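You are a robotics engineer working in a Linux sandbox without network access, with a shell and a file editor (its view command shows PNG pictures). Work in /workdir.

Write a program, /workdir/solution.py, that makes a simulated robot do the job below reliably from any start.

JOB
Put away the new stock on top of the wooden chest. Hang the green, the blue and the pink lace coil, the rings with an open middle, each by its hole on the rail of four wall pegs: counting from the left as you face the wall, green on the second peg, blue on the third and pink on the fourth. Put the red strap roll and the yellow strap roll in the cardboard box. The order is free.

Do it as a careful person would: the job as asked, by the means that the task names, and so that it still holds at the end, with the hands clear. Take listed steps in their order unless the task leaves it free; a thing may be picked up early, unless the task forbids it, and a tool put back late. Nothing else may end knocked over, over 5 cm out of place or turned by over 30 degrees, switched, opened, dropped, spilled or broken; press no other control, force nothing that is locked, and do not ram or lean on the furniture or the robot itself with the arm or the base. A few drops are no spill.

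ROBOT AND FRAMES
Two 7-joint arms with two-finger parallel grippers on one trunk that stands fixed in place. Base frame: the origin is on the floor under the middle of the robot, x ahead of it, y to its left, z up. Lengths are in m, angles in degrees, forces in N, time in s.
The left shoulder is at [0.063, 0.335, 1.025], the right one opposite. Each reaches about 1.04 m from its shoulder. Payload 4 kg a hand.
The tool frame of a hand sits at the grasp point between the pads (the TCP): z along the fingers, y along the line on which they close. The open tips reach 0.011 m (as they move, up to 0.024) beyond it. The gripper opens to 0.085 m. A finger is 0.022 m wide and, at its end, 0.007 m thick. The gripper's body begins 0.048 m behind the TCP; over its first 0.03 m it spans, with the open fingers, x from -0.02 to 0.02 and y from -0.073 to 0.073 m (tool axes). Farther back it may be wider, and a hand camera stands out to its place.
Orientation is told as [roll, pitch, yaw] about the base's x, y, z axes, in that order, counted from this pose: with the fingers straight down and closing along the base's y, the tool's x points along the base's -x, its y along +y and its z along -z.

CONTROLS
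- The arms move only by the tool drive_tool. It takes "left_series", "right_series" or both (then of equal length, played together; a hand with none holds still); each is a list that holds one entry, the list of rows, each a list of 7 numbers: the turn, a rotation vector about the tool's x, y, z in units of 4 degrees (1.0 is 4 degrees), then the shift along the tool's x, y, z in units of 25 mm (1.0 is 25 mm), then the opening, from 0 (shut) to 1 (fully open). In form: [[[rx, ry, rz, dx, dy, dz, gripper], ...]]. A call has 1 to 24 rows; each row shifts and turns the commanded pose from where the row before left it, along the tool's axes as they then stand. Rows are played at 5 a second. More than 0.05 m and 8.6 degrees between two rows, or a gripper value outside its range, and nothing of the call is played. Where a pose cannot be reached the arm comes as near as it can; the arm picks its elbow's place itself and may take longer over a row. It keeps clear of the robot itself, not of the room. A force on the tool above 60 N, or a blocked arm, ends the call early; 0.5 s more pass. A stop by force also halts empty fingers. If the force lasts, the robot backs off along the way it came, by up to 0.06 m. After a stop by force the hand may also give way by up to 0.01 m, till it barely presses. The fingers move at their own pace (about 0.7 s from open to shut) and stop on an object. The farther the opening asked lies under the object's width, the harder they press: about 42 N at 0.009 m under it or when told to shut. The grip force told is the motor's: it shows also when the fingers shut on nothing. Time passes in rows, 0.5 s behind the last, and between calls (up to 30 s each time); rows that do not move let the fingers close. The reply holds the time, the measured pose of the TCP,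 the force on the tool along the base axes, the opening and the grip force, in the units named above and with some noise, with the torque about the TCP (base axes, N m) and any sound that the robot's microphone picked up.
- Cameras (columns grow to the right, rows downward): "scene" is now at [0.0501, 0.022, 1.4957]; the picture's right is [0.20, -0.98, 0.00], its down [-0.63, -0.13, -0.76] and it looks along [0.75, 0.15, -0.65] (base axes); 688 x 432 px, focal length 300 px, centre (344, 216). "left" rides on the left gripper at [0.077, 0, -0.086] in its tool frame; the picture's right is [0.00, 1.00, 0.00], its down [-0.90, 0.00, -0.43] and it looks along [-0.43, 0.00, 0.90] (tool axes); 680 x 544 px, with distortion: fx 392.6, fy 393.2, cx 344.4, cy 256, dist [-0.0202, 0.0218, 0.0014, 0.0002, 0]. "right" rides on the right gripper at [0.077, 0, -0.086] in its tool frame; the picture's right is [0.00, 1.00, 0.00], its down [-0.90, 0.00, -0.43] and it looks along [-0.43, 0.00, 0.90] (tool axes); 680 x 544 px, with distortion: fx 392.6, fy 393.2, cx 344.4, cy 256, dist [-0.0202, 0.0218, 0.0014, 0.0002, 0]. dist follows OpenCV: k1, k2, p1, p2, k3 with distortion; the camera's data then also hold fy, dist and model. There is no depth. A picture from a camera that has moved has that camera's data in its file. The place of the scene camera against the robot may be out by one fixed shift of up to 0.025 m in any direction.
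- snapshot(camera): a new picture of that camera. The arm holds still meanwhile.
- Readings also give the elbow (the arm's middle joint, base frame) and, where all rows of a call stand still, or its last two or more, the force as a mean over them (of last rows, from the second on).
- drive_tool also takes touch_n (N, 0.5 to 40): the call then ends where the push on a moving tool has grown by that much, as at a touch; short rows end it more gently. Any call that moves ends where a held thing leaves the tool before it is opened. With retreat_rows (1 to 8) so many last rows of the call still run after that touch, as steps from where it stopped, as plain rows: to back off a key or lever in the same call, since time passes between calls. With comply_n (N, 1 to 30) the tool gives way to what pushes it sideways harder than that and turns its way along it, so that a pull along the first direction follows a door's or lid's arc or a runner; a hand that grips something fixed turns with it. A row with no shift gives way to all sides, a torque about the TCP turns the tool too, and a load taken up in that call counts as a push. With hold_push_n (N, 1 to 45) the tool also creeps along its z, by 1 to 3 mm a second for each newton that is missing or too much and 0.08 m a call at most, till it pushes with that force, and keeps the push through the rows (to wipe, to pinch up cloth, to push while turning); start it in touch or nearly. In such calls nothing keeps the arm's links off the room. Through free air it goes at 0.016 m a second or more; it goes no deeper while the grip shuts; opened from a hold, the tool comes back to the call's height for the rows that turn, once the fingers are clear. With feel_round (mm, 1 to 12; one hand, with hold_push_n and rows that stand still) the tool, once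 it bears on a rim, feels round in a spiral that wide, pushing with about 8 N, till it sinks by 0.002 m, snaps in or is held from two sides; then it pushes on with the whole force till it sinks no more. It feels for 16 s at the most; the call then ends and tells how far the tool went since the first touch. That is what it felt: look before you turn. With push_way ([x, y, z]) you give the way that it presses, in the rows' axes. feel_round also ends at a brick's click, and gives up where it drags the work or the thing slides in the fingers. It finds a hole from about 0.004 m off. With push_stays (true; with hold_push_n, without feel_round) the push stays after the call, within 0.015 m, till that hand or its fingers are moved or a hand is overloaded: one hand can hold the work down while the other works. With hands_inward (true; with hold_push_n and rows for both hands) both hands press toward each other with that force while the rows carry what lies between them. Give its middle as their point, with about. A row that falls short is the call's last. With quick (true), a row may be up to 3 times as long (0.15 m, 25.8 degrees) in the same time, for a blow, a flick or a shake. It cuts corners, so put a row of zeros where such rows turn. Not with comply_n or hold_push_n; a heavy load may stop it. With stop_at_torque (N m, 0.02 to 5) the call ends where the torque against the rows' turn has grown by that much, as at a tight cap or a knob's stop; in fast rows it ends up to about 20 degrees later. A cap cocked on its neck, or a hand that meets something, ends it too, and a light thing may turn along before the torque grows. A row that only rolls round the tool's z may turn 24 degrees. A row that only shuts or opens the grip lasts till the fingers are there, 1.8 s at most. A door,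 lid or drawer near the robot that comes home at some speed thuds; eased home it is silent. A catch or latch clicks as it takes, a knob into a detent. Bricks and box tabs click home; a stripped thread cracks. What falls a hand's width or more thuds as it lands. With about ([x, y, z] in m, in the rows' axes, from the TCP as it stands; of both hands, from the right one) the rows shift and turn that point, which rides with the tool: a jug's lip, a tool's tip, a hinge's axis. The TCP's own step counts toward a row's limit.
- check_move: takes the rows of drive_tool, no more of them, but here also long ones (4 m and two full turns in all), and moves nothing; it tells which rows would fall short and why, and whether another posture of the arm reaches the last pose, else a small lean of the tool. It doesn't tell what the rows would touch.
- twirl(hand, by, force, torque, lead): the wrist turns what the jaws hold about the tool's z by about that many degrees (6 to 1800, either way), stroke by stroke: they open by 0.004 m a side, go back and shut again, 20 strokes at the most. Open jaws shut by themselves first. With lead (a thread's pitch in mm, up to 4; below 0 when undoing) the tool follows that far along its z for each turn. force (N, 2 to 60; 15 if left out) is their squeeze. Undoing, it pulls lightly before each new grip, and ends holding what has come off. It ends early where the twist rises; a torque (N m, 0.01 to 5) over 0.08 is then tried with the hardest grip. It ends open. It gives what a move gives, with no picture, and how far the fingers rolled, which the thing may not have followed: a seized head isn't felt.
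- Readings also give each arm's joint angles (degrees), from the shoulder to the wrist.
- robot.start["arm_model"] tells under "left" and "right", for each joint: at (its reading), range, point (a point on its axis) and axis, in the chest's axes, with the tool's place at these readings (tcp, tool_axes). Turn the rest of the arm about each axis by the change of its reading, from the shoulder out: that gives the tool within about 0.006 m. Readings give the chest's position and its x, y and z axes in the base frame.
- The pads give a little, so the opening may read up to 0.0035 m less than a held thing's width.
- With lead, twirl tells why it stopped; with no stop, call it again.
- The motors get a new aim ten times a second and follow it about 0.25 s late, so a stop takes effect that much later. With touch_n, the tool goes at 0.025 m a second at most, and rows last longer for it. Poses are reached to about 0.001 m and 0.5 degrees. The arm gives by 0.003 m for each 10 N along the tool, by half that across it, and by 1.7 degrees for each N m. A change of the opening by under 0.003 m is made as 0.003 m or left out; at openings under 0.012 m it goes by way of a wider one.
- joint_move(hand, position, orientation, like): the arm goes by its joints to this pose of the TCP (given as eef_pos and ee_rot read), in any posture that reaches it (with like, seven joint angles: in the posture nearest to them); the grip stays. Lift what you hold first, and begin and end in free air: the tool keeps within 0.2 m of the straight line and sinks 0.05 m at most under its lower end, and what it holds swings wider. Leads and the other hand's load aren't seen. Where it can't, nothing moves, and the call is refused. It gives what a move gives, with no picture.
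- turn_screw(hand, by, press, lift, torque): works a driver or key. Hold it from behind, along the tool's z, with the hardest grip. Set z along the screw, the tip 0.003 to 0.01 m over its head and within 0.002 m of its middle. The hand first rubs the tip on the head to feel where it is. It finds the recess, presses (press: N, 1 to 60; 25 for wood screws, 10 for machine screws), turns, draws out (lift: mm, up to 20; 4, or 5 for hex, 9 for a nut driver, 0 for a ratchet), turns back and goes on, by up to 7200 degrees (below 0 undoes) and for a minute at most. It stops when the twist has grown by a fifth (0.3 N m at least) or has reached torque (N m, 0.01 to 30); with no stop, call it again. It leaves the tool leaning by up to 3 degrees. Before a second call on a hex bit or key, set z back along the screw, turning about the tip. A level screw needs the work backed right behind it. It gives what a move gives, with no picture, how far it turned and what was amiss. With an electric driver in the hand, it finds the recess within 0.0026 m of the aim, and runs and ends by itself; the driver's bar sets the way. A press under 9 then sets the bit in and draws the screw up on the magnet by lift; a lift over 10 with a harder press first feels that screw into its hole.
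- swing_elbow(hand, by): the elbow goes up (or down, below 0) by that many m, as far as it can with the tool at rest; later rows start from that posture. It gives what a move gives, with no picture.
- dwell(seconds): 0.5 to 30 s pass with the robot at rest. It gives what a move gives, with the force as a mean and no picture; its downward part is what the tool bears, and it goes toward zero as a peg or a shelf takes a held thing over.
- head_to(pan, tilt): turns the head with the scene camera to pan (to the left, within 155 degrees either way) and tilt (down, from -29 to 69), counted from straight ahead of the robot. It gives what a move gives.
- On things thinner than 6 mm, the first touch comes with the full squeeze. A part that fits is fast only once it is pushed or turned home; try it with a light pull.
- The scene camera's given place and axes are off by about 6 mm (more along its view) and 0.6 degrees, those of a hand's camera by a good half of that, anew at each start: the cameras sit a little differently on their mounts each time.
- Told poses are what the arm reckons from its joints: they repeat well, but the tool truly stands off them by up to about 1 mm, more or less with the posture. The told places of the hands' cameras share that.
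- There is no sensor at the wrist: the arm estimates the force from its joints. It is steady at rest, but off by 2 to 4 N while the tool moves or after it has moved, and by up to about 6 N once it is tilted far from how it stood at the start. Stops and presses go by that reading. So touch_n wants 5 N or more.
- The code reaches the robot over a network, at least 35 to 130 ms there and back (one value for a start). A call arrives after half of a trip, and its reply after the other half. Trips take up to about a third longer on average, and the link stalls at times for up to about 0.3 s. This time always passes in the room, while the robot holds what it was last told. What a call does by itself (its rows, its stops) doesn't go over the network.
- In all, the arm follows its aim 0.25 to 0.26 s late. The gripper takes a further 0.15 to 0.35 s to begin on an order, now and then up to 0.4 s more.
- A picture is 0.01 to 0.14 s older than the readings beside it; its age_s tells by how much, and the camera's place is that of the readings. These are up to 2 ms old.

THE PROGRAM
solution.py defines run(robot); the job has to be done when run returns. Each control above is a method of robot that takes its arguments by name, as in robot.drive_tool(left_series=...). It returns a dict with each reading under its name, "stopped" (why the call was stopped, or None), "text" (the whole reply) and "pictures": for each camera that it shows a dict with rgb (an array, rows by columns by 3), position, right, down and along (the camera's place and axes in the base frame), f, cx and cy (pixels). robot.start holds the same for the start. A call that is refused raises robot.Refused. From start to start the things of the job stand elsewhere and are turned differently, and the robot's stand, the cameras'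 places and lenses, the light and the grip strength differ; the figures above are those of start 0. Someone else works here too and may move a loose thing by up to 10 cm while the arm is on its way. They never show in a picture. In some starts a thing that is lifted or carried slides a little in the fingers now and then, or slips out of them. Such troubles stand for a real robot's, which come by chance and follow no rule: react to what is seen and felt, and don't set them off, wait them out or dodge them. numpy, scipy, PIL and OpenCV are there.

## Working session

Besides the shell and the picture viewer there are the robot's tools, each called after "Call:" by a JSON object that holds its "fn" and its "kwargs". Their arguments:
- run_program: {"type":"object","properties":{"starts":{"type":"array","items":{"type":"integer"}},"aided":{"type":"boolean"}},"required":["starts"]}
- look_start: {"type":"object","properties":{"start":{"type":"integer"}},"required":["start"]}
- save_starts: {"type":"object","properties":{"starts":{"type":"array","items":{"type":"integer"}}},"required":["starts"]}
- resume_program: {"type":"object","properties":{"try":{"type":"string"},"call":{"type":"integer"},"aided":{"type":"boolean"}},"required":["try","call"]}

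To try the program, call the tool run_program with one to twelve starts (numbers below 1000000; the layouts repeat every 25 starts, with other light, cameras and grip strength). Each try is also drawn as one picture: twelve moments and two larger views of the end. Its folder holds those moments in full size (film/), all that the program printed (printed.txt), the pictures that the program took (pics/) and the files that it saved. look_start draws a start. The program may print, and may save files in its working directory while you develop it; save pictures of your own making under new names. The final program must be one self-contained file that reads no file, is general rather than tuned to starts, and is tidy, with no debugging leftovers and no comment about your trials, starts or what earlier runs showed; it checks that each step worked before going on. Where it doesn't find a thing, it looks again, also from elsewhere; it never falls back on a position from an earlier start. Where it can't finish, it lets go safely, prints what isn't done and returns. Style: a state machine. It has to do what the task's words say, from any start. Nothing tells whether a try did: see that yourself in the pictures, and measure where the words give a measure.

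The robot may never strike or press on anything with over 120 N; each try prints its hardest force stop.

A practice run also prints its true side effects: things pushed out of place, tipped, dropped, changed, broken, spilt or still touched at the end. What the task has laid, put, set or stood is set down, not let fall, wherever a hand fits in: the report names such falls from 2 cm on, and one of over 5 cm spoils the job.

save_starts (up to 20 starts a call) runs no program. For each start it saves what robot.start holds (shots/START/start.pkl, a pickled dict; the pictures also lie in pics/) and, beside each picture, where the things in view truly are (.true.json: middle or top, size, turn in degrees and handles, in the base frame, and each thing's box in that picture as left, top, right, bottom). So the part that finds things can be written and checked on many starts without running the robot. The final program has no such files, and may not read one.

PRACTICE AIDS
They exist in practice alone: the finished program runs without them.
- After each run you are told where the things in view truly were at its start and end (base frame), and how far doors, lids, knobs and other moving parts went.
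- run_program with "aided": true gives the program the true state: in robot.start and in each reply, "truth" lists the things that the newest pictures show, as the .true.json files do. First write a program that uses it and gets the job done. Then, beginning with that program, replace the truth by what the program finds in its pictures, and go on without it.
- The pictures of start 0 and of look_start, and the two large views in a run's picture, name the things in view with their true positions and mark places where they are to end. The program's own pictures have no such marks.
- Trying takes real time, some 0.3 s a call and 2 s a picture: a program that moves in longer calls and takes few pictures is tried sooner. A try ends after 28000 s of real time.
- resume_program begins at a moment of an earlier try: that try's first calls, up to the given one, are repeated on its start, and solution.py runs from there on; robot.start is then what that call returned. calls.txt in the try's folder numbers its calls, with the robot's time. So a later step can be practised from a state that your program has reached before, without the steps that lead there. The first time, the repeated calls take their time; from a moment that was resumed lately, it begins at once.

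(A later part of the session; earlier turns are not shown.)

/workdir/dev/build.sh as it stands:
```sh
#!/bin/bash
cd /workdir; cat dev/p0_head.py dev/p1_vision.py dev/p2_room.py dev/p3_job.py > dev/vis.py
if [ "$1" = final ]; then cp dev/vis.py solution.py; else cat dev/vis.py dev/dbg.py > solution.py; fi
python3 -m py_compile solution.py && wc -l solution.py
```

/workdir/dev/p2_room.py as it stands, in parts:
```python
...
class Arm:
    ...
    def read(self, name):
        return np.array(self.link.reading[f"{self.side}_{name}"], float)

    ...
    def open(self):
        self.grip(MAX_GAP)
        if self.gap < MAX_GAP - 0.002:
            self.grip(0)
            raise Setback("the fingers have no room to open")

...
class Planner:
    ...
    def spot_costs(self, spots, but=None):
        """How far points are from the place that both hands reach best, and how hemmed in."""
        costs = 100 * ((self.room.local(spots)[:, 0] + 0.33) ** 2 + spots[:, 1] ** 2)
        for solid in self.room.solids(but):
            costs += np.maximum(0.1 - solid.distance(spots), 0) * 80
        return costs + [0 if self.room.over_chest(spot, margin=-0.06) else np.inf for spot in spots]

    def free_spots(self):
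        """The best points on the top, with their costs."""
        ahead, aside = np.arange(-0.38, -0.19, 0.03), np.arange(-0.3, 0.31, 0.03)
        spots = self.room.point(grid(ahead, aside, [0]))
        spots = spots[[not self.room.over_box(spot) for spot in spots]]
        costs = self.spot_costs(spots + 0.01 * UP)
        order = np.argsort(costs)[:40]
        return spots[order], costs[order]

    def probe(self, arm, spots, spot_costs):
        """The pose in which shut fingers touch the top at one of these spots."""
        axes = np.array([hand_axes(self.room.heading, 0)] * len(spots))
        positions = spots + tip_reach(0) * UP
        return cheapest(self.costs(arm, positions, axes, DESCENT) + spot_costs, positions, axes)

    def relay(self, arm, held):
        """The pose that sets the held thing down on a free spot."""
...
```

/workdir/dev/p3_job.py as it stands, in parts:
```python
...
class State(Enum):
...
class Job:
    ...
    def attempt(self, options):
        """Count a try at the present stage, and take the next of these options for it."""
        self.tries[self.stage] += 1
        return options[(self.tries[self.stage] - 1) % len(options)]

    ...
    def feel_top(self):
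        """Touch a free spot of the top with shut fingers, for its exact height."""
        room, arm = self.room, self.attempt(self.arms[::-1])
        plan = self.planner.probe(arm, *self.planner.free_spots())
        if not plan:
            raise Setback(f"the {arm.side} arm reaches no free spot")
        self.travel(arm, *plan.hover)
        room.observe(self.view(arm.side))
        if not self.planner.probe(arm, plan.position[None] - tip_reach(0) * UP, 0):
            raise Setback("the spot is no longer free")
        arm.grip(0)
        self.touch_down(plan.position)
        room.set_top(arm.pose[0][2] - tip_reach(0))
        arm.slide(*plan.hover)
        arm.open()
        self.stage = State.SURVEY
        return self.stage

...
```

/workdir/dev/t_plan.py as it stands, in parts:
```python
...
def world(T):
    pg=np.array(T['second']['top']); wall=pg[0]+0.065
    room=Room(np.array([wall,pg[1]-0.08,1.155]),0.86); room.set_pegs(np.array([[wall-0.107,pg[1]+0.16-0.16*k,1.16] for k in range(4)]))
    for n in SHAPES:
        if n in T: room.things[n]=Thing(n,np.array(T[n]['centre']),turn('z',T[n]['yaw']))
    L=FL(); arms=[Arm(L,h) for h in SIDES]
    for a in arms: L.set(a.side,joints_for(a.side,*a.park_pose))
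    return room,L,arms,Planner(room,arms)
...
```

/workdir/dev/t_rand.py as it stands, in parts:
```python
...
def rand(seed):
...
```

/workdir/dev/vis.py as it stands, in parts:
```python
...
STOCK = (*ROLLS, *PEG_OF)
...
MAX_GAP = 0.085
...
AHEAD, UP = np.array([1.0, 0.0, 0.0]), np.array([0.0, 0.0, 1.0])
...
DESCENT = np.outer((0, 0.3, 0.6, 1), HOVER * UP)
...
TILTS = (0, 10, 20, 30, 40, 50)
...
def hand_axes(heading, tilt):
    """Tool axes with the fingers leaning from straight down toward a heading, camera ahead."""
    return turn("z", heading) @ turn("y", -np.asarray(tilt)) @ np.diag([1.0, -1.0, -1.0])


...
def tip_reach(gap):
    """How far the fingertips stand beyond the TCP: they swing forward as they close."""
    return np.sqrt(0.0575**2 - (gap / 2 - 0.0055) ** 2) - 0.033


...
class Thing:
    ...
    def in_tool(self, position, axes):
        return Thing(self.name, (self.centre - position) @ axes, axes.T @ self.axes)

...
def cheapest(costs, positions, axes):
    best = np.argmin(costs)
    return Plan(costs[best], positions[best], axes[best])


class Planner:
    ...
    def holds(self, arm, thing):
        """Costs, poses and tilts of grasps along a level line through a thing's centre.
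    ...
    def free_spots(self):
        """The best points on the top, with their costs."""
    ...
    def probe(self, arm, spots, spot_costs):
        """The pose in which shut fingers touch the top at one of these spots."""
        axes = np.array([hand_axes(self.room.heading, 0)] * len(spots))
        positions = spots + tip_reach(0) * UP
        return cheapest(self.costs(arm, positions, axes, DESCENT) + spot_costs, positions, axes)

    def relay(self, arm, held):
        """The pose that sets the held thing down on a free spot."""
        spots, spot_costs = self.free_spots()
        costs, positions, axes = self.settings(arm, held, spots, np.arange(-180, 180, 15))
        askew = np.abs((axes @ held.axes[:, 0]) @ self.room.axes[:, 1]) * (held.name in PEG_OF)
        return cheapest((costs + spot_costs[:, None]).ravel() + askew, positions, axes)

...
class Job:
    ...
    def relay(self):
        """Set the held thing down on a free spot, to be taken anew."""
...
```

Call:
{"fn": "run_program", "kwargs": {"starts": [89], "aided": true}}

```text
start 89: the program ran to its end; ended at 513 s after 220 calls; force stops 0; side effects: none; picture: runs/033_start89/film.png
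truly, at the start (base frame, m): lace coil middle [0.628, -0.053, 0.871], turned -7.0 degrees; third coil peg top [0.935, -0.12, 1.162], turned -90.0 degrees; lace coil middle [0.629, 0.071, 0.871], turned -93.0 degrees; second coil peg top [0.935, 0.04, 1.162], turned -90.0 degrees; lace coil middle [0.588, -0.223, 0.871], turned -144.0 degrees; fourth coil peg top [0.935, -0.28, 1.162], turned -90.0 degrees; wide strap roll middle [0.956, 0.033, 0.869], turned -45.0 degrees; order box middle [0.86, 0.195, 0.885], turned 8.0 degrees; wide strap roll middle [0.957, -0.252, 0.869], turned -103.0 degrees
truly, at the end (base frame, m): lace coil middle [0.942, -0.119, 1.142], turned 124.0 degrees; third coil peg top [0.935, -0.12, 1.162], turned -90.0 degrees; lace coil middle [0.93, 0.04, 1.143], turned 30.0 degrees; second coil peg top [0.935, 0.04, 1.162], turned -90.0 degrees; lace coil middle [0.957, -0.281, 1.14], turned -7.0 degrees; fourth coil peg top [0.935, -0.28, 1.162], turned -90.0 degrees; wide strap roll middle [0.839, 0.204, 0.873], turned -91.0 degrees; order box middle [0.86, 0.195, 0.885], turned 8.0 degrees; wide strap roll middle [0.914, 0.178, 0.873], turned -93.0 degrees; small spray bottle trigger middle [0.069, -0.6, 0.94], turned to -0.0 degrees (shut 0.0, open 20.0); small spray bottle middle [0.1, -0.6, 0.872], turned 0.0 degrees
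truly, parts that move: top stock chest drawer slides from 0 (shut) to 343 (open) mm: 0 at the start, 0 to 0 on the way, 0 at the end; second stock chest drawer slides from 0 (shut) to 343 (open) mm: 0 at the start, 0 to 0 on the way, 0 at the end; bench power switch turns from -14 (shut) to 14 (open) degrees: -14 at the start, -14 to -14 on the way, -14 at the end; small spray bottle trigger turns from 0 (shut) to 20 (open) degrees: -0 at the start, -0 to -0 on the way, -0 at the end
```

```bash
cd /workdir; mkdir -p dev/old/v8; cp dev/p[0-3]_*.py dev/old/v8/; dev/build.sh final; awk 'length>100' solution.py | wc -l; grep -n -i -E "sabot|_log|debug|truth|pickle|trial" solution.py; tail -30 solution.py; md5sum solution.py
```

```text
1662 solution.py
0
        if self.room:
            self.back_off()
        if arm.is_twisted:
            self.park(arm)
        if arm.held:
            return State.RELAY
        arm.open()
        return self.stage if self.tries[self.stage] < MAX_TRIES else State.FINISH

    def finish(self):
        """Set down what is still held, take the hands clear and tell what is not done."""
        arm, room = self.arm, self.room
        with suppress(Setback):
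            if arm.still_holds():
                self.back_off()
                self.relay()
        with suppress(Setback):
            if arm.still_holds():  # no free spot was reached: straight down, by feel
                self.touch_down(np.append(arm.pose[0][:2], room.top + 0.02), 0.06, OVERSHOOT)
                self.release()
                self.back_off()
        with suppress(Setback):
            self.park(arm)
        for name in STOCK:
            if not (name in self.seen and room.is_done(name)):
                print(f"Not done: the {name} {'lace coil' if name in PEG_OF else 'strap roll'}")


def run(robot):
    Job(robot).run()
033b05234ca3cdd73a41cfbf09755620  solution.py
```

Call:
{"fn": "run_program", "kwargs": {"starts": [16,17,18,19,20,21,22,23,24], "aided": false}}

```text
start 16: the program ran to its end; ended at 286 s after 126 calls; force stops 0; side effects: none; picture: runs/034_start16/film.png
truly, at the start (base frame, m): lace coil middle [0.657, -0.03, 0.871], turned 178.0 degrees; third coil peg top [0.935, -0.07, 1.162], turned -90.0 degrees; lace coil middle [0.644, 0.1, 0.871], turned 168.0 degrees; second coil peg top [0.935, 0.09, 1.162], turned -90.0 degrees; lace coil middle [0.622, -0.18, 0.871], turned -87.0 degrees; fourth coil peg top [0.935, -0.23, 1.162], turned -90.0 degrees; wide strap roll middle [0.85, 0.099, 0.869], turned 70.0 degrees; order box middle [0.816, 0.29, 0.885], turned 97.0 degrees; wide strap roll middle [0.846, -0.092, 0.869], turned -125.0 degrees
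truly, at the end (base frame, m): lace coil middle [0.931, -0.07, 1.145], turned -139.0 degrees; third coil peg top [0.935, -0.07, 1.162], turned -90.0 degrees; lace coil middle [0.93, 0.09, 1.146], turned 43.0 degrees; second coil peg top [0.935, 0.09, 1.162], turned -90.0 degrees; lace coil middle [0.936, -0.23, 1.143], turned 81.0 degrees; fourth coil peg top [0.935, -0.23, 1.162], turned -90.0 degrees; wide strap roll middle [0.837, 0.244, 0.873], turned 73.0 degrees; order box middle [0.816, 0.29, 0.885], turned 97.0 degrees; wide strap roll middle [0.835, 0.333, 0.873], turned -62.0 degrees; small spray bottle middle [0.1, -0.55, 0.872], turned 0.0 degrees
truly, parts that move: top stock chest drawer slides from 0 (shut) to 343 (open) mm: 0 at the start, 0 to 0 on the way, 0 at the end; second stock chest drawer slides from 0 (shut) to 343 (open) mm: 0 at the start, 0 to 0 on the way, 0 at the end
FEEL_TOP: the right arm reaches no free spot

start 17: the program ran to its end; ended at 330 s after 146 calls; force stops 0; side effects: none; picture: runs/034_start17/film.png
truly, at the start (base frame, m): lace coil middle [0.612, -0.002, 0.871], turned -154.0 degrees; third coil peg top [0.885, -0.07, 1.162], turned -90.0 degrees; lace coil middle [0.585, 0.111, 0.871], turned -159.0 degrees; second coil peg top [0.885, 0.09, 1.162], turned -90.0 degrees; lace coil middle [0.61, -0.182, 0.871], turned -2.0 degrees; fourth coil peg top [0.885, -0.23, 1.162], turned -90.0 degrees; wide strap roll middle [0.834, -0.017, 0.869], turned 152.0 degrees; order box middle [0.768, 0.338, 0.885], turned 173.0 degrees; wide strap roll middle [0.851, -0.162, 0.869], turned 25.0 degrees
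truly, at the end (base frame, m): lace coil middle [0.881, -0.072, 1.146], turned -82.0 degrees; third coil peg top [0.885, -0.07, 1.162], turned -90.0 degrees; lace coil middle [0.882, 0.09, 1.145], turned 25.0 degrees; second coil peg top [0.885, 0.09, 1.162], turned -90.0 degrees; lace coil middle [0.883, -0.23, 1.144], turned 22.0 degrees; fourth coil peg top [0.885, -0.23, 1.162], turned -90.0 degrees; wide strap roll middle [0.748, 0.363, 0.873], turned -103.0 degrees; order box middle [0.768, 0.338, 0.885], turned 173.0 degrees; wide strap roll middle [0.818, 0.319, 0.873], turned 35.0 degrees; small spray bottle middle [0.05, -0.55, 0.872], turned 0.0 degrees
truly, parts that move: top stock chest drawer slides from 0 (shut) to 343 (open) mm: 0 at the start, 0 to 0 on the way, 0 at the end; second stock chest drawer slides from 0 (shut) to 343 (open) mm: 0 at the start, 0 to 0 on the way, 0 at the end

start 18: the program ran to its end; ended at 288 s after 128 calls; force stops 0; side effects: none; picture: runs/034_start18/film.png
truly, at the start (base frame, m): lace coil middle [0.532, -0.085, 0.871], turned -164.0 degrees; third coil peg top [0.835, -0.07, 1.162], turned -90.0 degrees; lace coil middle [0.512, 0.171, 0.871], turned -121.0 degrees; second coil peg top [0.835, 0.09, 1.162], turned -90.0 degrees; lace coil middle [0.487, -0.235, 0.871], turned -143.0 degrees; fourth coil peg top [0.835, -0.23, 1.162], turned -90.0 degrees; wide strap roll middle [0.851, 0.133, 0.869], turned -99.0 degrees; order box middle [0.74, 0.33, 0.885], turned 0.0 degrees; wide strap roll middle [0.816, -0.006, 0.869], turned -87.0 degrees
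truly, at the end (base frame, m): lace coil middle [0.834, -0.071, 1.145], turned -44.0 degrees; third coil peg top [0.835, -0.07, 1.162], turned -90.0 degrees; lace coil middle [0.835, 0.09, 1.145], turned 61.0 degrees; second coil peg top [0.835, 0.09, 1.162], turned -90.0 degrees; lace coil middle [0.834, -0.231, 1.144], turned 18.0 degrees; fourth coil peg top [0.835, -0.23, 1.162], turned -90.0 degrees; wide strap roll middle [0.722, 0.341, 0.873], turned -44.0 degrees; order box middle [0.74, 0.33, 0.885], turned 0.0 degrees; wide strap roll middle [0.801, 0.318, 0.873], turned -102.0 degrees
truly, parts that move: top stock chest drawer slides from 0 (shut) to 343 (open) mm: 0 at the start, 0 to 0 on the way, 0 at the end; second stock chest drawer slides from 0 (shut) to 343 (open) mm: 0 at the start, 0 to 0 on the way, 0 at the end

start 19: the program ran to its end; ended at 310 s after 138 calls; force stops 0; side effects: none; picture: runs/034_start19/film.png
truly, at the start (base frame, m): lace coil middle [0.602, -0.014, 0.871], turned 97.0 degrees; third coil peg top [0.935, -0.07, 1.162], turned -90.0 degrees; lace coil middle [0.611, 0.149, 0.871], turned 96.0 degrees; second coil peg top [0.935, 0.09, 1.162], turned -90.0 degrees; lace coil middle [0.623, -0.218, 0.871], turned -125.0 degrees; fourth coil peg top [0.935, -0.23, 1.162], turned -90.0 degrees; wide strap roll middle [0.756, 0.002, 0.869], turned 157.0 degrees; order box middle [0.717, 0.303, 0.885], turned -168.0 degrees; wide strap roll middle [0.923, -0.083, 0.869], turned -160.0 degrees
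truly, at the end (base frame, m): lace coil middle [0.932, -0.069, 1.143], turned 65.0 degrees; third coil peg top [0.935, -0.07, 1.162], turned -90.0 degrees; lace coil middle [0.929, 0.09, 1.146], turned 19.0 degrees; second coil peg top [0.935, 0.09, 1.162], turned -90.0 degrees; lace coil middle [0.937, -0.231, 1.143], turned 6.0 degrees; fourth coil peg top [0.935, -0.23, 1.162], turned -90.0 degrees; wide strap roll middle [0.681, 0.287, 0.873], turned 54.0 degrees; order box middle [0.717, 0.303, 0.885], turned -168.0 degrees; wide strap roll middle [0.752, 0.336, 0.873], turned -59.0 degrees
truly, parts that move: top stock chest drawer slides from 0 (shut) to 343 (open) mm: 0 at the start, 0 to 0 on the way, 0 at the end; second stock chest drawer slides from 0 (shut) to 343 (open) mm: 0 at the start, 0 to 0 on the way, 0 at the end
RELAY: stopped in row 4 (right hand): the held thing left the tool; the commanded pose is now the measured one

start 20: the program ran to its end; ended at 72 s after 40 calls; force stops 0; side effects: none; picture: runs/034_start20/film.png
truly, at the start (base frame, m): lace coil middle [0.635, -0.105, 0.871], turned 85.0 degrees; third coil peg top [0.935, -0.07, 1.162], turned -90.0 degrees; lace coil middle [0.617, 0.09, 0.871], turned -61.0 degrees; second coil peg top [0.935, 0.09, 1.162], turned -90.0 degrees; lace coil middle [0.584, -0.291, 0.871], turned 175.0 degrees; fourth coil peg top [0.935, -0.23, 1.162], turned -90.0 degrees; wide strap roll middle [0.866, 0.06, 0.869], turned -157.0 degrees; order box middle [0.722, 0.251, 0.885], turned 168.0 degrees; wide strap roll middle [0.905, -0.107, 0.869], turned 76.0 degrees
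truly, at the end (base frame, m): lace coil middle [0.635, -0.105, 0.871], turned 85.0 degrees; third coil peg top [0.935, -0.07, 1.162], turned -90.0 degrees; lace coil middle [0.617, 0.09, 0.871], turned -61.0 degrees; second coil peg top [0.935, 0.09, 1.162], turned -90.0 degrees; lace coil middle [0.584, -0.291, 0.871], turned 175.0 degrees; fourth coil peg top [0.935, -0.23, 1.162], turned -90.0 degrees; wide strap roll middle [0.866, 0.06, 0.869], turned -157.0 degrees; order box middle [0.722, 0.251, 0.885], turned 168.0 degrees; wide strap roll middle [0.905, -0.107, 0.869], turned 76.0 degrees
FEEL_TOP: the right arm reaches no free spot
FEEL_TOP: the left arm reaches no free spot
FEEL_TOP: the right arm reaches no free spot
FEEL_TOP: the left arm reaches no free spot
FEEL_TOP: the right arm reaches no free spot
FEEL_TOP: the left arm reaches no free spot
FEEL_TOP: the right arm reaches no free spot
FEEL_TOP: the left arm reaches no free spot
FEEL_TOP: the right arm reaches no free spot
FEEL_TOP: the left arm reaches no free spot
Not done: the red strap roll
Not done: the yellow strap roll
Not done: the green lace coil
Not done: the blue lace coil
Not done: the pink lace coil

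start 21: the program ran to its end; ended at 287 s after 122 calls; force stops 0; side effects: none; picture: runs/034_start21/film.png
truly, at the start (base frame, m): lace coil middle [0.592, -0.057, 0.871], turned -84.0 degrees; third coil peg top [0.885, -0.07, 1.162], turned -90.0 degrees; lace coil middle [0.541, 0.101, 0.871], turned -90.0 degrees; second coil peg top [0.885, 0.09, 1.162], turned -90.0 degrees; lace coil middle [0.589, -0.285, 0.871], turned 30.0 degrees; fourth coil peg top [0.885, -0.23, 1.162], turned -90.0 degrees; wide strap roll middle [0.682, 0.059, 0.869], turned -37.0 degrees; order box middle [0.668, 0.251, 0.885], turned -6.0 degrees; wide strap roll middle [0.796, -0.101, 0.869], turned 125.0 degrees
truly, at the end (base frame, m): lace coil middle [0.88, -0.07, 1.146], turned -49.0 degrees; third coil peg top [0.885, -0.07, 1.162], turned -90.0 degrees; lace coil middle [0.877, 0.09, 1.146], turned 129.0 degrees; second coil peg top [0.885, 0.09, 1.162], turned -90.0 degrees; lace coil middle [0.883, -0.23, 1.143], turned 36.0 degrees; fourth coil peg top [0.885, -0.23, 1.162], turned -90.0 degrees; wide strap roll middle [0.61, 0.258, 0.873], turned -13.0 degrees; order box middle [0.668, 0.251, 0.885], turned -6.0 degrees; wide strap roll middle [0.69, 0.275, 0.873], turned 167.0 degrees
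truly, parts that move: top stock chest drawer slides from 0 (shut) to 343 (open) mm: 0 at the start, 0 to 0 on the way, 0 at the end; second stock chest drawer slides from 0 (shut) to 343 (open) mm: 0 at the start, 0 to 0 on the way, 0 at the end

start 22: the program ran to its end; ended at 283 s after 123 calls; force stops 0; side effects: none; picture: runs/034_start22/film.png
truly, at the start (base frame, m): lace coil middle [0.577, -0.01, 0.871], turned -152.0 degrees; third coil peg top [0.885, -0.07, 1.162], turned -90.0 degrees; lace coil middle [0.531, 0.101, 0.871], turned -90.0 degrees; second coil peg top [0.885, 0.09, 1.162], turned -90.0 degrees; lace coil middle [0.585, -0.159, 0.871], turned -174.0 degrees; fourth coil peg top [0.885, -0.23, 1.162], turned -90.0 degrees; wide strap roll middle [0.883, 0.117, 0.869], turned -29.0 degrees; order box middle [0.672, 0.246, 0.885], turned 85.0 degrees; wide strap roll middle [0.792, -0.169, 0.869], turned -164.0 degrees
truly, at the end (base frame, m): lace coil middle [0.881, -0.069, 1.145], turned 0.0 degrees; third coil peg top [0.885, -0.07, 1.162], turned -90.0 degrees; lace coil middle [0.875, 0.09, 1.144], turned 19.0 degrees; second coil peg top [0.885, 0.09, 1.162], turned -90.0 degrees; lace coil middle [0.884, -0.23, 1.144], turned -19.0 degrees; fourth coil peg top [0.885, -0.23, 1.162], turned -90.0 degrees; wide strap roll middle [0.681, 0.205, 0.873], turned -43.0 degrees; order box middle [0.672, 0.246, 0.885], turned 85.0 degrees; wide strap roll middle [0.688, 0.286, 0.873], turned -134.0 degrees; small spray bottle middle [0.05, -0.55, 0.872], turned 0.0 degrees; narrow strap roll middle [0.691, -0.21, 0.866], turned 78.0 degrees
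truly, parts that move: top stock chest drawer slides from 0 (shut) to 343 (open) mm: 0 at the start, 0 to 0 on the way, 0 at the end; second stock chest drawer slides from 0 (shut) to 343 (open) mm: 0 at the start, 0 to 0 on the way, 0 at the end

start 23: the program ran to its end; ended at 409 s after 181 calls; force stops 0; side effects: none; picture: runs/034_start23/film.png
truly, at the start (base frame, m): lace coil middle [0.53, -0.036, 0.871], turned 115.0 degrees; third coil peg top [0.835, -0.07, 1.162], turned -90.0 degrees; lace coil middle [0.524, 0.207, 0.871], turned -35.0 degrees; second coil peg top [0.835, 0.09, 1.162], turned -90.0 degrees; lace coil middle [0.539, -0.203, 0.871], turned 105.0 degrees; fourth coil peg top [0.835, -0.23, 1.162], turned -90.0 degrees; wide strap roll middle [0.668, 0.113, 0.869], turned 156.0 degrees; order box middle [0.762, 0.329, 0.885], turned -13.0 degrees; wide strap roll middle [0.663, -0.005, 0.869], turned 29.0 degrees
truly, at the end (base frame, m): lace coil middle [0.829, -0.073, 1.144], turned 5.0 degrees; third coil peg top [0.835, -0.07, 1.162], turned -90.0 degrees; lace coil middle [0.828, 0.09, 1.143], turned 17.0 degrees; second coil peg top [0.835, 0.09, 1.162], turned -90.0 degrees; lace coil middle [0.833, -0.231, 1.144], turned 4.0 degrees; fourth coil peg top [0.835, -0.23, 1.162], turned -90.0 degrees; wide strap roll middle [0.818, 0.304, 0.873], turned 117.0 degrees; order box middle [0.762, 0.329, 0.885], turned -13.0 degrees; wide strap roll middle [0.735, 0.336, 0.873], turned 60.0 degrees
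truly, parts that move: top stock chest drawer slides from 0 (shut) to 343 (open) mm: 0 at the start, 0 to 0 on the way, 0 at the end; second stock chest drawer slides from 0 (shut) to 343 (open) mm: 0 at the start, 0 to 0 on the way, 0 at the end
HANG: stopped in row 14 (right hand): the held thing left the tool; the commanded pose is now the measured one
GRASP: stopped in row 4 (right hand): the held thing left the tool; the commanded pose is now the measured one
HANG: stopped in row 19 (left hand): the held thing left the tool; the commanded pose is now the measured one
HANG: stopped in row 4 (right hand): the held thing left the tool; the commanded pose is now the measured one

start 24: the program ran to its end; ended at 302 s after 133 calls; force stops 0; side effects: none; picture: runs/034_start24/film.png
truly, at the start (base frame, m): lace coil middle [0.489, -0.023, 0.871], turned 127.0 degrees; third coil peg top [0.835, -0.12, 1.162], turned -90.0 degrees; lace coil middle [0.532, 0.122, 0.871], turned -149.0 degrees; second coil peg top [0.835, 0.04, 1.162], turned -90.0 degrees; lace coil middle [0.512, -0.174, 0.871], turned 136.0 degrees; fourth coil peg top [0.835, -0.28, 1.162], turned -90.0 degrees; wide strap roll middle [0.833, -0.009, 0.869], turned -103.0 degrees; order box middle [0.687, 0.291, 0.885], turned -167.0 degrees; wide strap roll middle [0.683, -0.109, 0.869], turned -55.0 degrees
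truly, at the end (base frame, m): lace coil middle [0.831, -0.12, 1.146], turned 179.0 degrees; third coil peg top [0.835, -0.12, 1.162], turned -90.0 degrees; lace coil middle [0.831, 0.038, 1.146], turned -79.0 degrees; second coil peg top [0.835, 0.04, 1.162], turned -90.0 degrees; lace coil middle [0.834, -0.281, 1.144], turned 37.0 degrees; fourth coil peg top [0.835, -0.28, 1.162], turned -90.0 degrees; wide strap roll middle [0.642, 0.268, 0.873], turned 145.0 degrees; order box middle [0.687, 0.291, 0.885], turned -167.0 degrees; wide strap roll middle [0.74, 0.292, 0.873], turned -76.0 degrees
truly, parts that move: top stock chest drawer slides from 0 (shut) to 343 (open) mm: 0 at the start, 0 to 0 on the way, 0 at the end; second stock chest drawer slides from 0 (shut) to 343 (open) mm: 0 at the start, 0 to 0 on the way, 0 at the end
```

```bash
cd /workdir; cat > dev/t_probe.py <<'EOF'
import sys; sys.path.insert(0,'/workdir/dev')
from t_rand import *
T20={'second':{'top':[0.935,0.09,1.162]},'blue':dict(centre=[0.635,-0.105,0.871],yaw=85),'green':dict(centre=[0.617,0.09,0.871],yaw=-61),'pink':dict(centre=[0.584,-0.291,0.871],yaw=175),'red':dict(centre=[0.866,0.06,0.869],yaw=0),'yellow':dict(centre=[0.905,-0.107,0.869],yaw=0),'box':dict(centre=[0.722,0.251,0.885],yaw=168),'purple':dict(centre=[0.74,-0.21,0.866],yaw=0)}
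res=Counter(); worst=0
for s in range(int(sys.argv[1]),int(sys.argv[2])):
    T=T20 if s<0 else rand(s); room,L,arms,P=world(T)
    spots,c=P.free_spots()
    if s<0: print('spots x',spots[:,0].min(),spots[:,0].max(),len(spots))
    for a in arms:
        p=P.probe(a,spots,c); res['probe',bool(p)]+=1
        if s<0 or not p: print(s,a.side,'probe',p.position,p.cost)
    g=np.random.default_rng(abs(s))
    for n in g.choice(STOCK,2,replace=False):
      t=room.things.pop(n)
      for a in arms:
        costs,positions,axes,tilts=P.holds(a,t)
        tilt=g.choice(TILTS); p=cheapest(np.where(tilts==tilt,costs,np.inf),positions,axes)
        if p:
            t0=time.time(); r=P.relay(a,t.in_tool(p.position,p.axes)); worst=max(worst,time.time()-t0); res['relay',bool(r)]+=1
            if not r: print(s,n,a.side,tilt,'no relay',room.origin)
      room.things[n]=t
print(res,'slowest relay %.1f s'%worst)
EOF
export OMP_NUM_THREADS=1 OPENBLAS_NUM_THREADS=1; timeout 500 python3 dev/t_probe.py -1 100
```

```text
spots x 0.62 0.8000000000000002 40
-1 left probe [0.68  0.04  0.884] 6.60816559037157
-1 right probe [0.74  0.01  0.884] inf
0 right probe [ 0.8   -0.02   0.884] inf
2 left probe [ 0.74  -0.13   0.884] inf
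4 left probe [ 0.74  -0.05   0.884] inf
5 left probe [ 0.68  -0.08   0.884] inf
7 left probe [ 0.77  -0.05   0.884] inf
15 left probe [ 0.77  -0.08   0.884] inf
18 left probe [ 0.77  -0.04   0.884] inf
20 left probe [0.77  0.05  0.884] inf
45 left probe [0.77  0.01  0.884] inf
59 right probe [0.65  0.19  0.884] inf
66 left probe [ 0.74  -0.05   0.884] inf
82 right probe [0.71  0.07  0.884] inf
Counter({('relay', True): 318, ('probe', True): 189, ('probe', False): 13}) slowest relay 1.1 s
```

View /workdir/runs/034_start20/film.png

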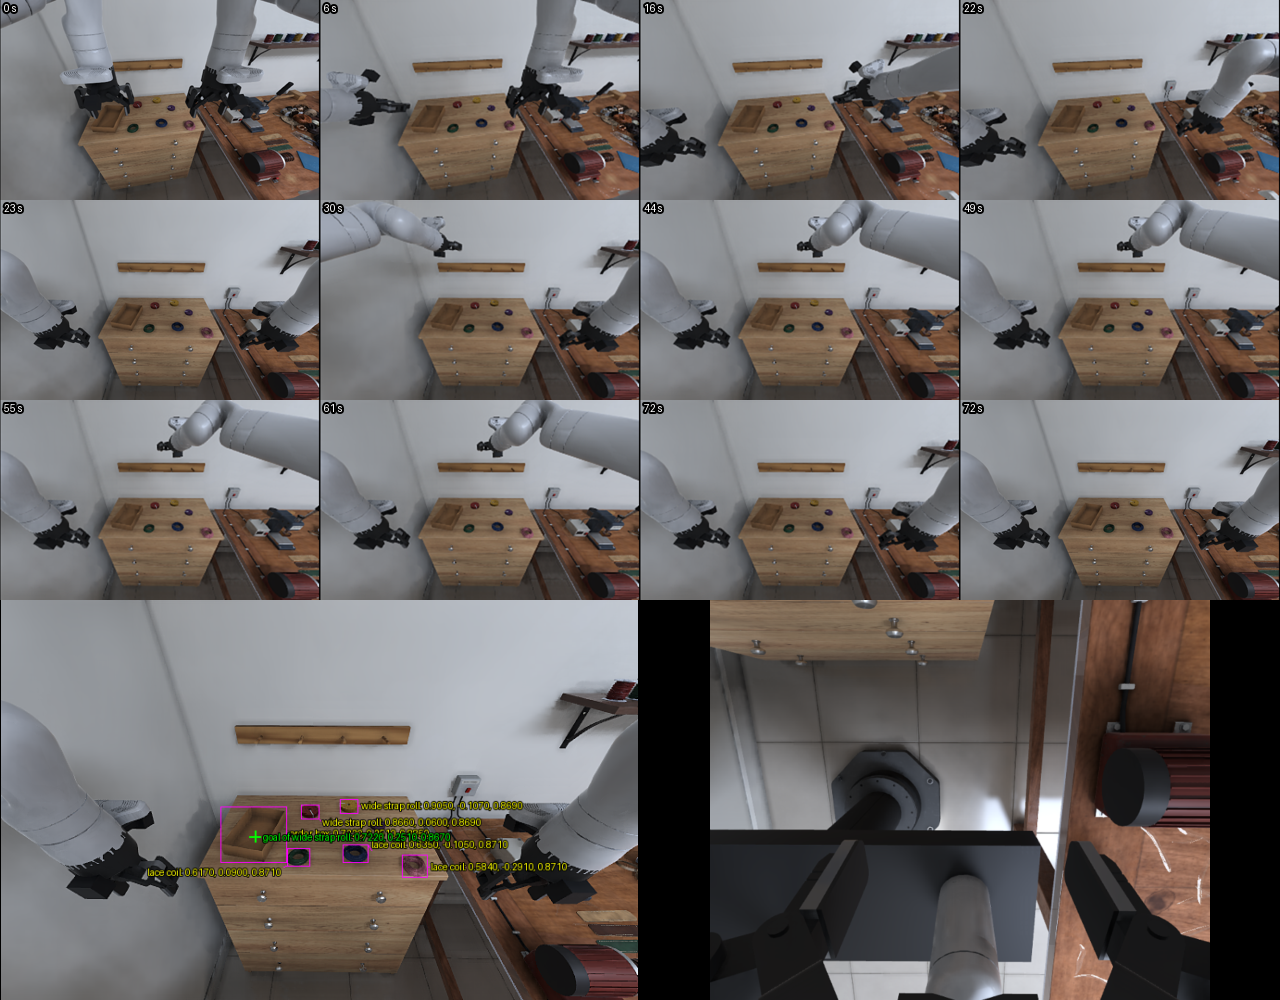

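```bash
cd /workdir; python3 - <<'EOF'
def sub(path, old, new):
    s = open(path).read()
    assert s.count(old) == 1, (path, old, s.count(old))
    open(path, "w").write(s.replace(old, new))
sub("dev/p2_room.py",
'''        """The best points on the top, with their costs."""
''',
'''        """Points on the top that are outside the box, with their costs."""
''')
sub("dev/p2_room.py",
'''        costs = self.spot_costs(spots + 0.01 * UP)
        order = np.argsort(costs)[:40]
        return spots[order], costs[order]
''',
'''        return spots, self.spot_costs(spots + 0.01 * UP)
''')
sub("dev/p2_room.py",
'''np.arange(-0.38, -0.19, 0.03), np.arange(-0.3, 0.31, 0.03)
''',
'''np.arange(-0.38, -0.19, 0.03), np.arange(-0.33, 0.34, 0.03)
''')
sub("dev/p2_room.py",
'''        axes = np.array([hand_axes(self.room.heading, 0)] * len(spots))
        positions = spots + tip_reach(0) * UP
        return cheapest(self.costs(arm, positions, axes, DESCENT) + spot_costs, positions, axes)
''',
'''        axes = np.array([hand_axes(self.room.heading, 0)] * len(spots))
        positions = spots + tip_reach(0) * UP
        costs = self.costs(arm, positions, axes, DESCENT, gap=MAX_GAP / 2)
        return cheapest(costs + spot_costs, positions, axes)
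''')
EOF
dev/build.sh; sed -i 's/res\[.probe.,bool(p)\]+=1/res["probe",bool(p)]+=1; res["n",min(int(sum(bool(P.probe(a,spots[i:i+1],0)) for i in range(len(spots)))),10)]+=1/' dev/t_probe.py
export OMP_NUM_THREADS=1 OPENBLAS_NUM_THREADS=1; timeout 570 python3 dev/t_probe.py -1 60 > /tmp/a.txt 2>&1 & timeout 570 python3 dev/t_probe.py 60 120 > /tmp/b.txt 2>&1; wait; cat /tmp/a.txt /tmp/b.txt
```

```text
1727 solution.py
spots x 0.62 0.8000000000000002 126
-1 left probe [0.65  0.01  0.884] 6.498460132240167
-1 right probe [ 0.65  -0.02   0.884] 6.824367652318
15 left probe [ 0.62  -0.32   0.884] inf
Counter({('relay', True): 188, ('probe', True): 121, ('n', 10): 114, ('n', 9): 2, ('n', 7): 1, ('n', 1): 1, ('probe', False): 1, ('n', 0): 1, ('n', 3): 1, ('n', 5): 1, ('n', 8): 1}) slowest relay 2.2 s
Counter({('relay', True): 192, ('probe', True): 120, ('n', 10): 114, ('n', 9): 4, ('n', 6): 2}) slowest relay 2.4 s
```

```bash
cd /workdir; python3 - <<'EOF'
def sub(path, old, new):
    s = open(path).read()
    assert s.count(old) == 1, (path, old, s.count(old))
    open(path, "w").write(s.replace(old, new))
sub("dev/p3_job.py",
'''        room, arm = self.room, self.attempt(self.arms[::-1])
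        plan = self.planner.probe''',
'''        room, arm = self.room, self.attempt(self.arms[::-1])
        if self.tries[self.stage] > 2 * len(self.arms):  # the height as it was seen has to do
            self.stage = State.SURVEY
            return self.stage
        plan = self.planner.probe''')
EOF
dev/build.sh; grep -n "def feel_top" -A24 solution.py
```

```text
1730 solution.py
1412:    def feel_top(self):
1413-        """Touch a free spot of the top with shut fingers, for its exact height."""
1414-        room, arm = self.room, self.attempt(self.arms[::-1])
1415-        if self.tries[self.stage] > 2 * len(self.arms):  # the height as it was seen has to do
1416-            self.stage = State.SURVEY
1417-            return self.stage
1418-        plan = self.planner.probe(arm, *self.planner.free_spots())
1419-        if not plan:
1420-            raise Setback(f"the {arm.side} arm reaches no free spot")
1421-        self.travel(arm, *plan.hover)
1422-        room.observe(self.view(arm.side))
1423-        if not self.planner.probe(arm, plan.position[None] - tip_reach(0) * UP, 0):
1424-            raise Setback("the spot is no longer free")
1425-        arm.grip(0)
1426-        self.touch_down(plan.position)
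1427-        room.set_top(arm.pose[0][2] - tip_reach(0))
1428-        arm.slide(*plan.hover)
1429-        arm.open()
1430-        self.stage = State.SURVEY
1431-        return self.stage
1432-
1433-    # ---- finding the next thing
1434-
1435-    def survey(self):
1436-        """With the arms out of the way, see from the head what lies where."""
```

Call:
{"fn": "run_program", "kwargs": {"starts": [20,16,23,45], "aided": true}}

```text
start 20: the program ran to its end; ended at 347 s after 162 calls; force stops 0; side effects: none; picture: runs/035_start20/film.png
truly, at the start (base frame, m): lace coil middle [0.635, -0.105, 0.871], turned 85.0 degrees; third coil peg top [0.935, -0.07, 1.162], turned -90.0 degrees; lace coil middle [0.617, 0.09, 0.871], turned -61.0 degrees; second coil peg top [0.935, 0.09, 1.162], turned -90.0 degrees; lace coil middle [0.584, -0.291, 0.871], turned 175.0 degrees; fourth coil peg top [0.935, -0.23, 1.162], turned -90.0 degrees; wide strap roll middle [0.866, 0.06, 0.869], turned -157.0 degrees; order box middle [0.722, 0.251, 0.885], turned 168.0 degrees; wide strap roll middle [0.905, -0.107, 0.869], turned 76.0 degrees
truly, at the end (base frame, m): lace coil middle [0.936, -0.069, 1.143], turned 169.0 degrees; third coil peg top [0.935, -0.07, 1.162], turned -90.0 degrees; lace coil middle [0.936, 0.09, 1.142], turned 5.0 degrees; second coil peg top [0.935, 0.09, 1.162], turned -90.0 degrees; lace coil middle [0.936, -0.231, 1.144], turned 116.0 degrees; fourth coil peg top [0.935, -0.23, 1.162], turned -90.0 degrees; wide strap roll middle [0.698, 0.281, 0.873], turned -44.0 degrees; order box middle [0.722, 0.251, 0.885], turned 168.0 degrees; wide strap roll middle [0.785, 0.25, 0.873], turned 108.0 degrees
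truly, parts that move: top stock chest drawer slides from 0 (shut) to 343 (open) mm: 0 at the start, 0 to 0 on the way, 0 at the end; second stock chest drawer slides from 0 (shut) to 343 (open) mm: 0 at the start, 0 to 0 on the way, 0 at the end
GRASP: the fingers met something on the way down
GRASP: stopped in row 4 (right hand): the held thing left the tool; the commanded pose is now the measured one

start 16: the program ran to its end; ended at 259 s after 122 calls; force stops 0; side effects: none; picture: runs/035_start16/film.png
truly, at the start (base frame, m): lace coil middle [0.657, -0.03, 0.871], turned 178.0 degrees; third coil peg top [0.935, -0.07, 1.162], turned -90.0 degrees; lace coil middle [0.644, 0.1, 0.871], turned 168.0 degrees; second coil peg top [0.935, 0.09, 1.162], turned -90.0 degrees; lace coil middle [0.622, -0.18, 0.871], turned -87.0 degrees; fourth coil peg top [0.935, -0.23, 1.162], turned -90.0 degrees; wide strap roll middle [0.85, 0.099, 0.869], turned 70.0 degrees; order box middle [0.816, 0.29, 0.885], turned 97.0 degrees; wide strap roll middle [0.846, -0.092, 0.869], turned -125.0 degrees
truly, at the end (base frame, m): lace coil middle [0.933, -0.07, 1.145], turned -34.0 degrees; third coil peg top [0.935, -0.07, 1.162], turned -90.0 degrees; lace coil middle [0.934, 0.09, 1.145], turned 31.0 degrees; second coil peg top [0.935, 0.09, 1.162], turned -90.0 degrees; lace coil middle [0.937, -0.23, 1.143], turned 88.0 degrees; fourth coil peg top [0.935, -0.23, 1.162], turned -90.0 degrees; wide strap roll middle [0.838, 0.243, 0.873], turned 71.0 degrees; order box middle [0.816, 0.29, 0.885], turned 97.0 degrees; wide strap roll middle [0.836, 0.333, 0.873], turned -61.0 degrees
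truly, parts that move: top stock chest drawer slides from 0 (shut) to 343 (open) mm: 0 at the start, 0 to 0 on the way, 0 at the end; bench power switch turns from -14 (shut) to 14 (open) degrees: -14 at the start, -14 to -14 on the way, -14 at the end; second stock chest drawer slides from 0 (shut) to 343 (open) mm: 0 at the start, 0 to 0 on the way, 0 at the end

start 23: the program ran to its end; ended at 277 s after 124 calls; force stops 0; side effects: none; picture: runs/035_start23/film.png
truly, at the start (base frame, m): lace coil middle [0.53, -0.036, 0.871], turned 115.0 degrees; third coil peg top [0.835, -0.07, 1.162], turned -90.0 degrees; lace coil middle [0.524, 0.207, 0.871], turned -35.0 degrees; second coil peg top [0.835, 0.09, 1.162], turned -90.0 degrees; lace coil middle [0.539, -0.203, 0.871], turned 105.0 degrees; fourth coil peg top [0.835, -0.23, 1.162], turned -90.0 degrees; wide strap roll middle [0.668, 0.113, 0.869], turned 156.0 degrees; order box middle [0.762, 0.329, 0.885], turned -13.0 degrees; wide strap roll middle [0.663, -0.005, 0.869], turned 29.0 degrees
truly, at the end (base frame, m): lace coil middle [0.828, -0.07, 1.146], turned -83.0 degrees; third coil peg top [0.835, -0.07, 1.162], turned -90.0 degrees; lace coil middle [0.826, 0.09, 1.144], turned 26.0 degrees; second coil peg top [0.835, 0.09, 1.162], turned -90.0 degrees; lace coil middle [0.834, -0.231, 1.144], turned -4.0 degrees; fourth coil peg top [0.835, -0.23, 1.162], turned -90.0 degrees; wide strap roll middle [0.818, 0.331, 0.873], turned 179.0 degrees; order box middle [0.762, 0.329, 0.885], turned -13.0 degrees; wide strap roll middle [0.735, 0.337, 0.873], turned 60.0 degrees
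truly, parts that move: top stock chest drawer slides from 0 (shut) to 343 (open) mm: 0 at the start, 0 to 0 on the way, 0 at the end; second stock chest drawer slides from 0 (shut) to 343 (open) mm: 0 at the start, 0 to 0 on the way, 0 at the end

start 45: the program ran to its end; ended at 319 s after 140 calls; force stops 0; side effects: none; picture: runs/035_start45/film.png
truly, at the start (base frame, m): lace coil middle [0.635, -0.105, 0.871], turned 85.0 degrees; third coil peg top [0.935, -0.07, 1.162], turned -90.0 degrees; lace coil middle [0.617, 0.09, 0.871], turned -61.0 degrees; second coil peg top [0.935, 0.09, 1.162], turned -90.0 degrees; lace coil middle [0.584, -0.291, 0.871], turned 175.0 degrees; fourth coil peg top [0.935, -0.23, 1.162], turned -90.0 degrees; wide strap roll middle [0.866, 0.06, 0.869], turned -157.0 degrees; order box middle [0.722, 0.251, 0.885], turned 168.0 degrees; wide strap roll middle [0.905, -0.107, 0.869], turned 76.0 degrees
truly, at the end (base frame, m): lace coil middle [0.93, -0.069, 1.143], turned 93.0 degrees; third coil peg top [0.935, -0.07, 1.162], turned -90.0 degrees; lace coil middle [0.929, 0.09, 1.143], turned 29.0 degrees; second coil peg top [0.935, 0.09, 1.162], turned -90.0 degrees; lace coil middle [0.934, -0.231, 1.144], turned -3.0 degrees; fourth coil peg top [0.935, -0.23, 1.162], turned -90.0 degrees; wide strap roll middle [0.767, 0.228, 0.873], turned 166.0 degrees; order box middle [0.722, 0.251, 0.885], turned 168.0 degrees; wide strap roll middle [0.685, 0.272, 0.873], turned -151.0 degrees; small spray bottle middle [0.1, -0.55, 0.872], turned 0.0 degrees
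truly, parts that move: top stock chest drawer slides from 0 (shut) to 343 (open) mm: 0 at the start, 0 to 0 on the way, 0 at the end; second stock chest drawer slides from 0 (shut) to 343 (open) mm: 0 at the start, 0 to 0 on the way, 0 at the end
```

```bash
cd /workdir && dev/build.sh final && wc -l solution.py && awk 'length>100' solution.py | head && python3 -c "import ast;ast.parse(open('solution.py').read())" && grep -n -i -E "truth|open\(|pickle|dbg|debug|sabot|start [0-9]" solution.py | head; ls runs | tail -5
```

```text
1664 solution.py
1664 solution.py
937:    def open(self):
1429:        arm.open()
1503:        arm.open()
1612:        arm.open()
1641:        arm.open()
034_start24
035_start16
035_start20
035_start23
035_start45
```

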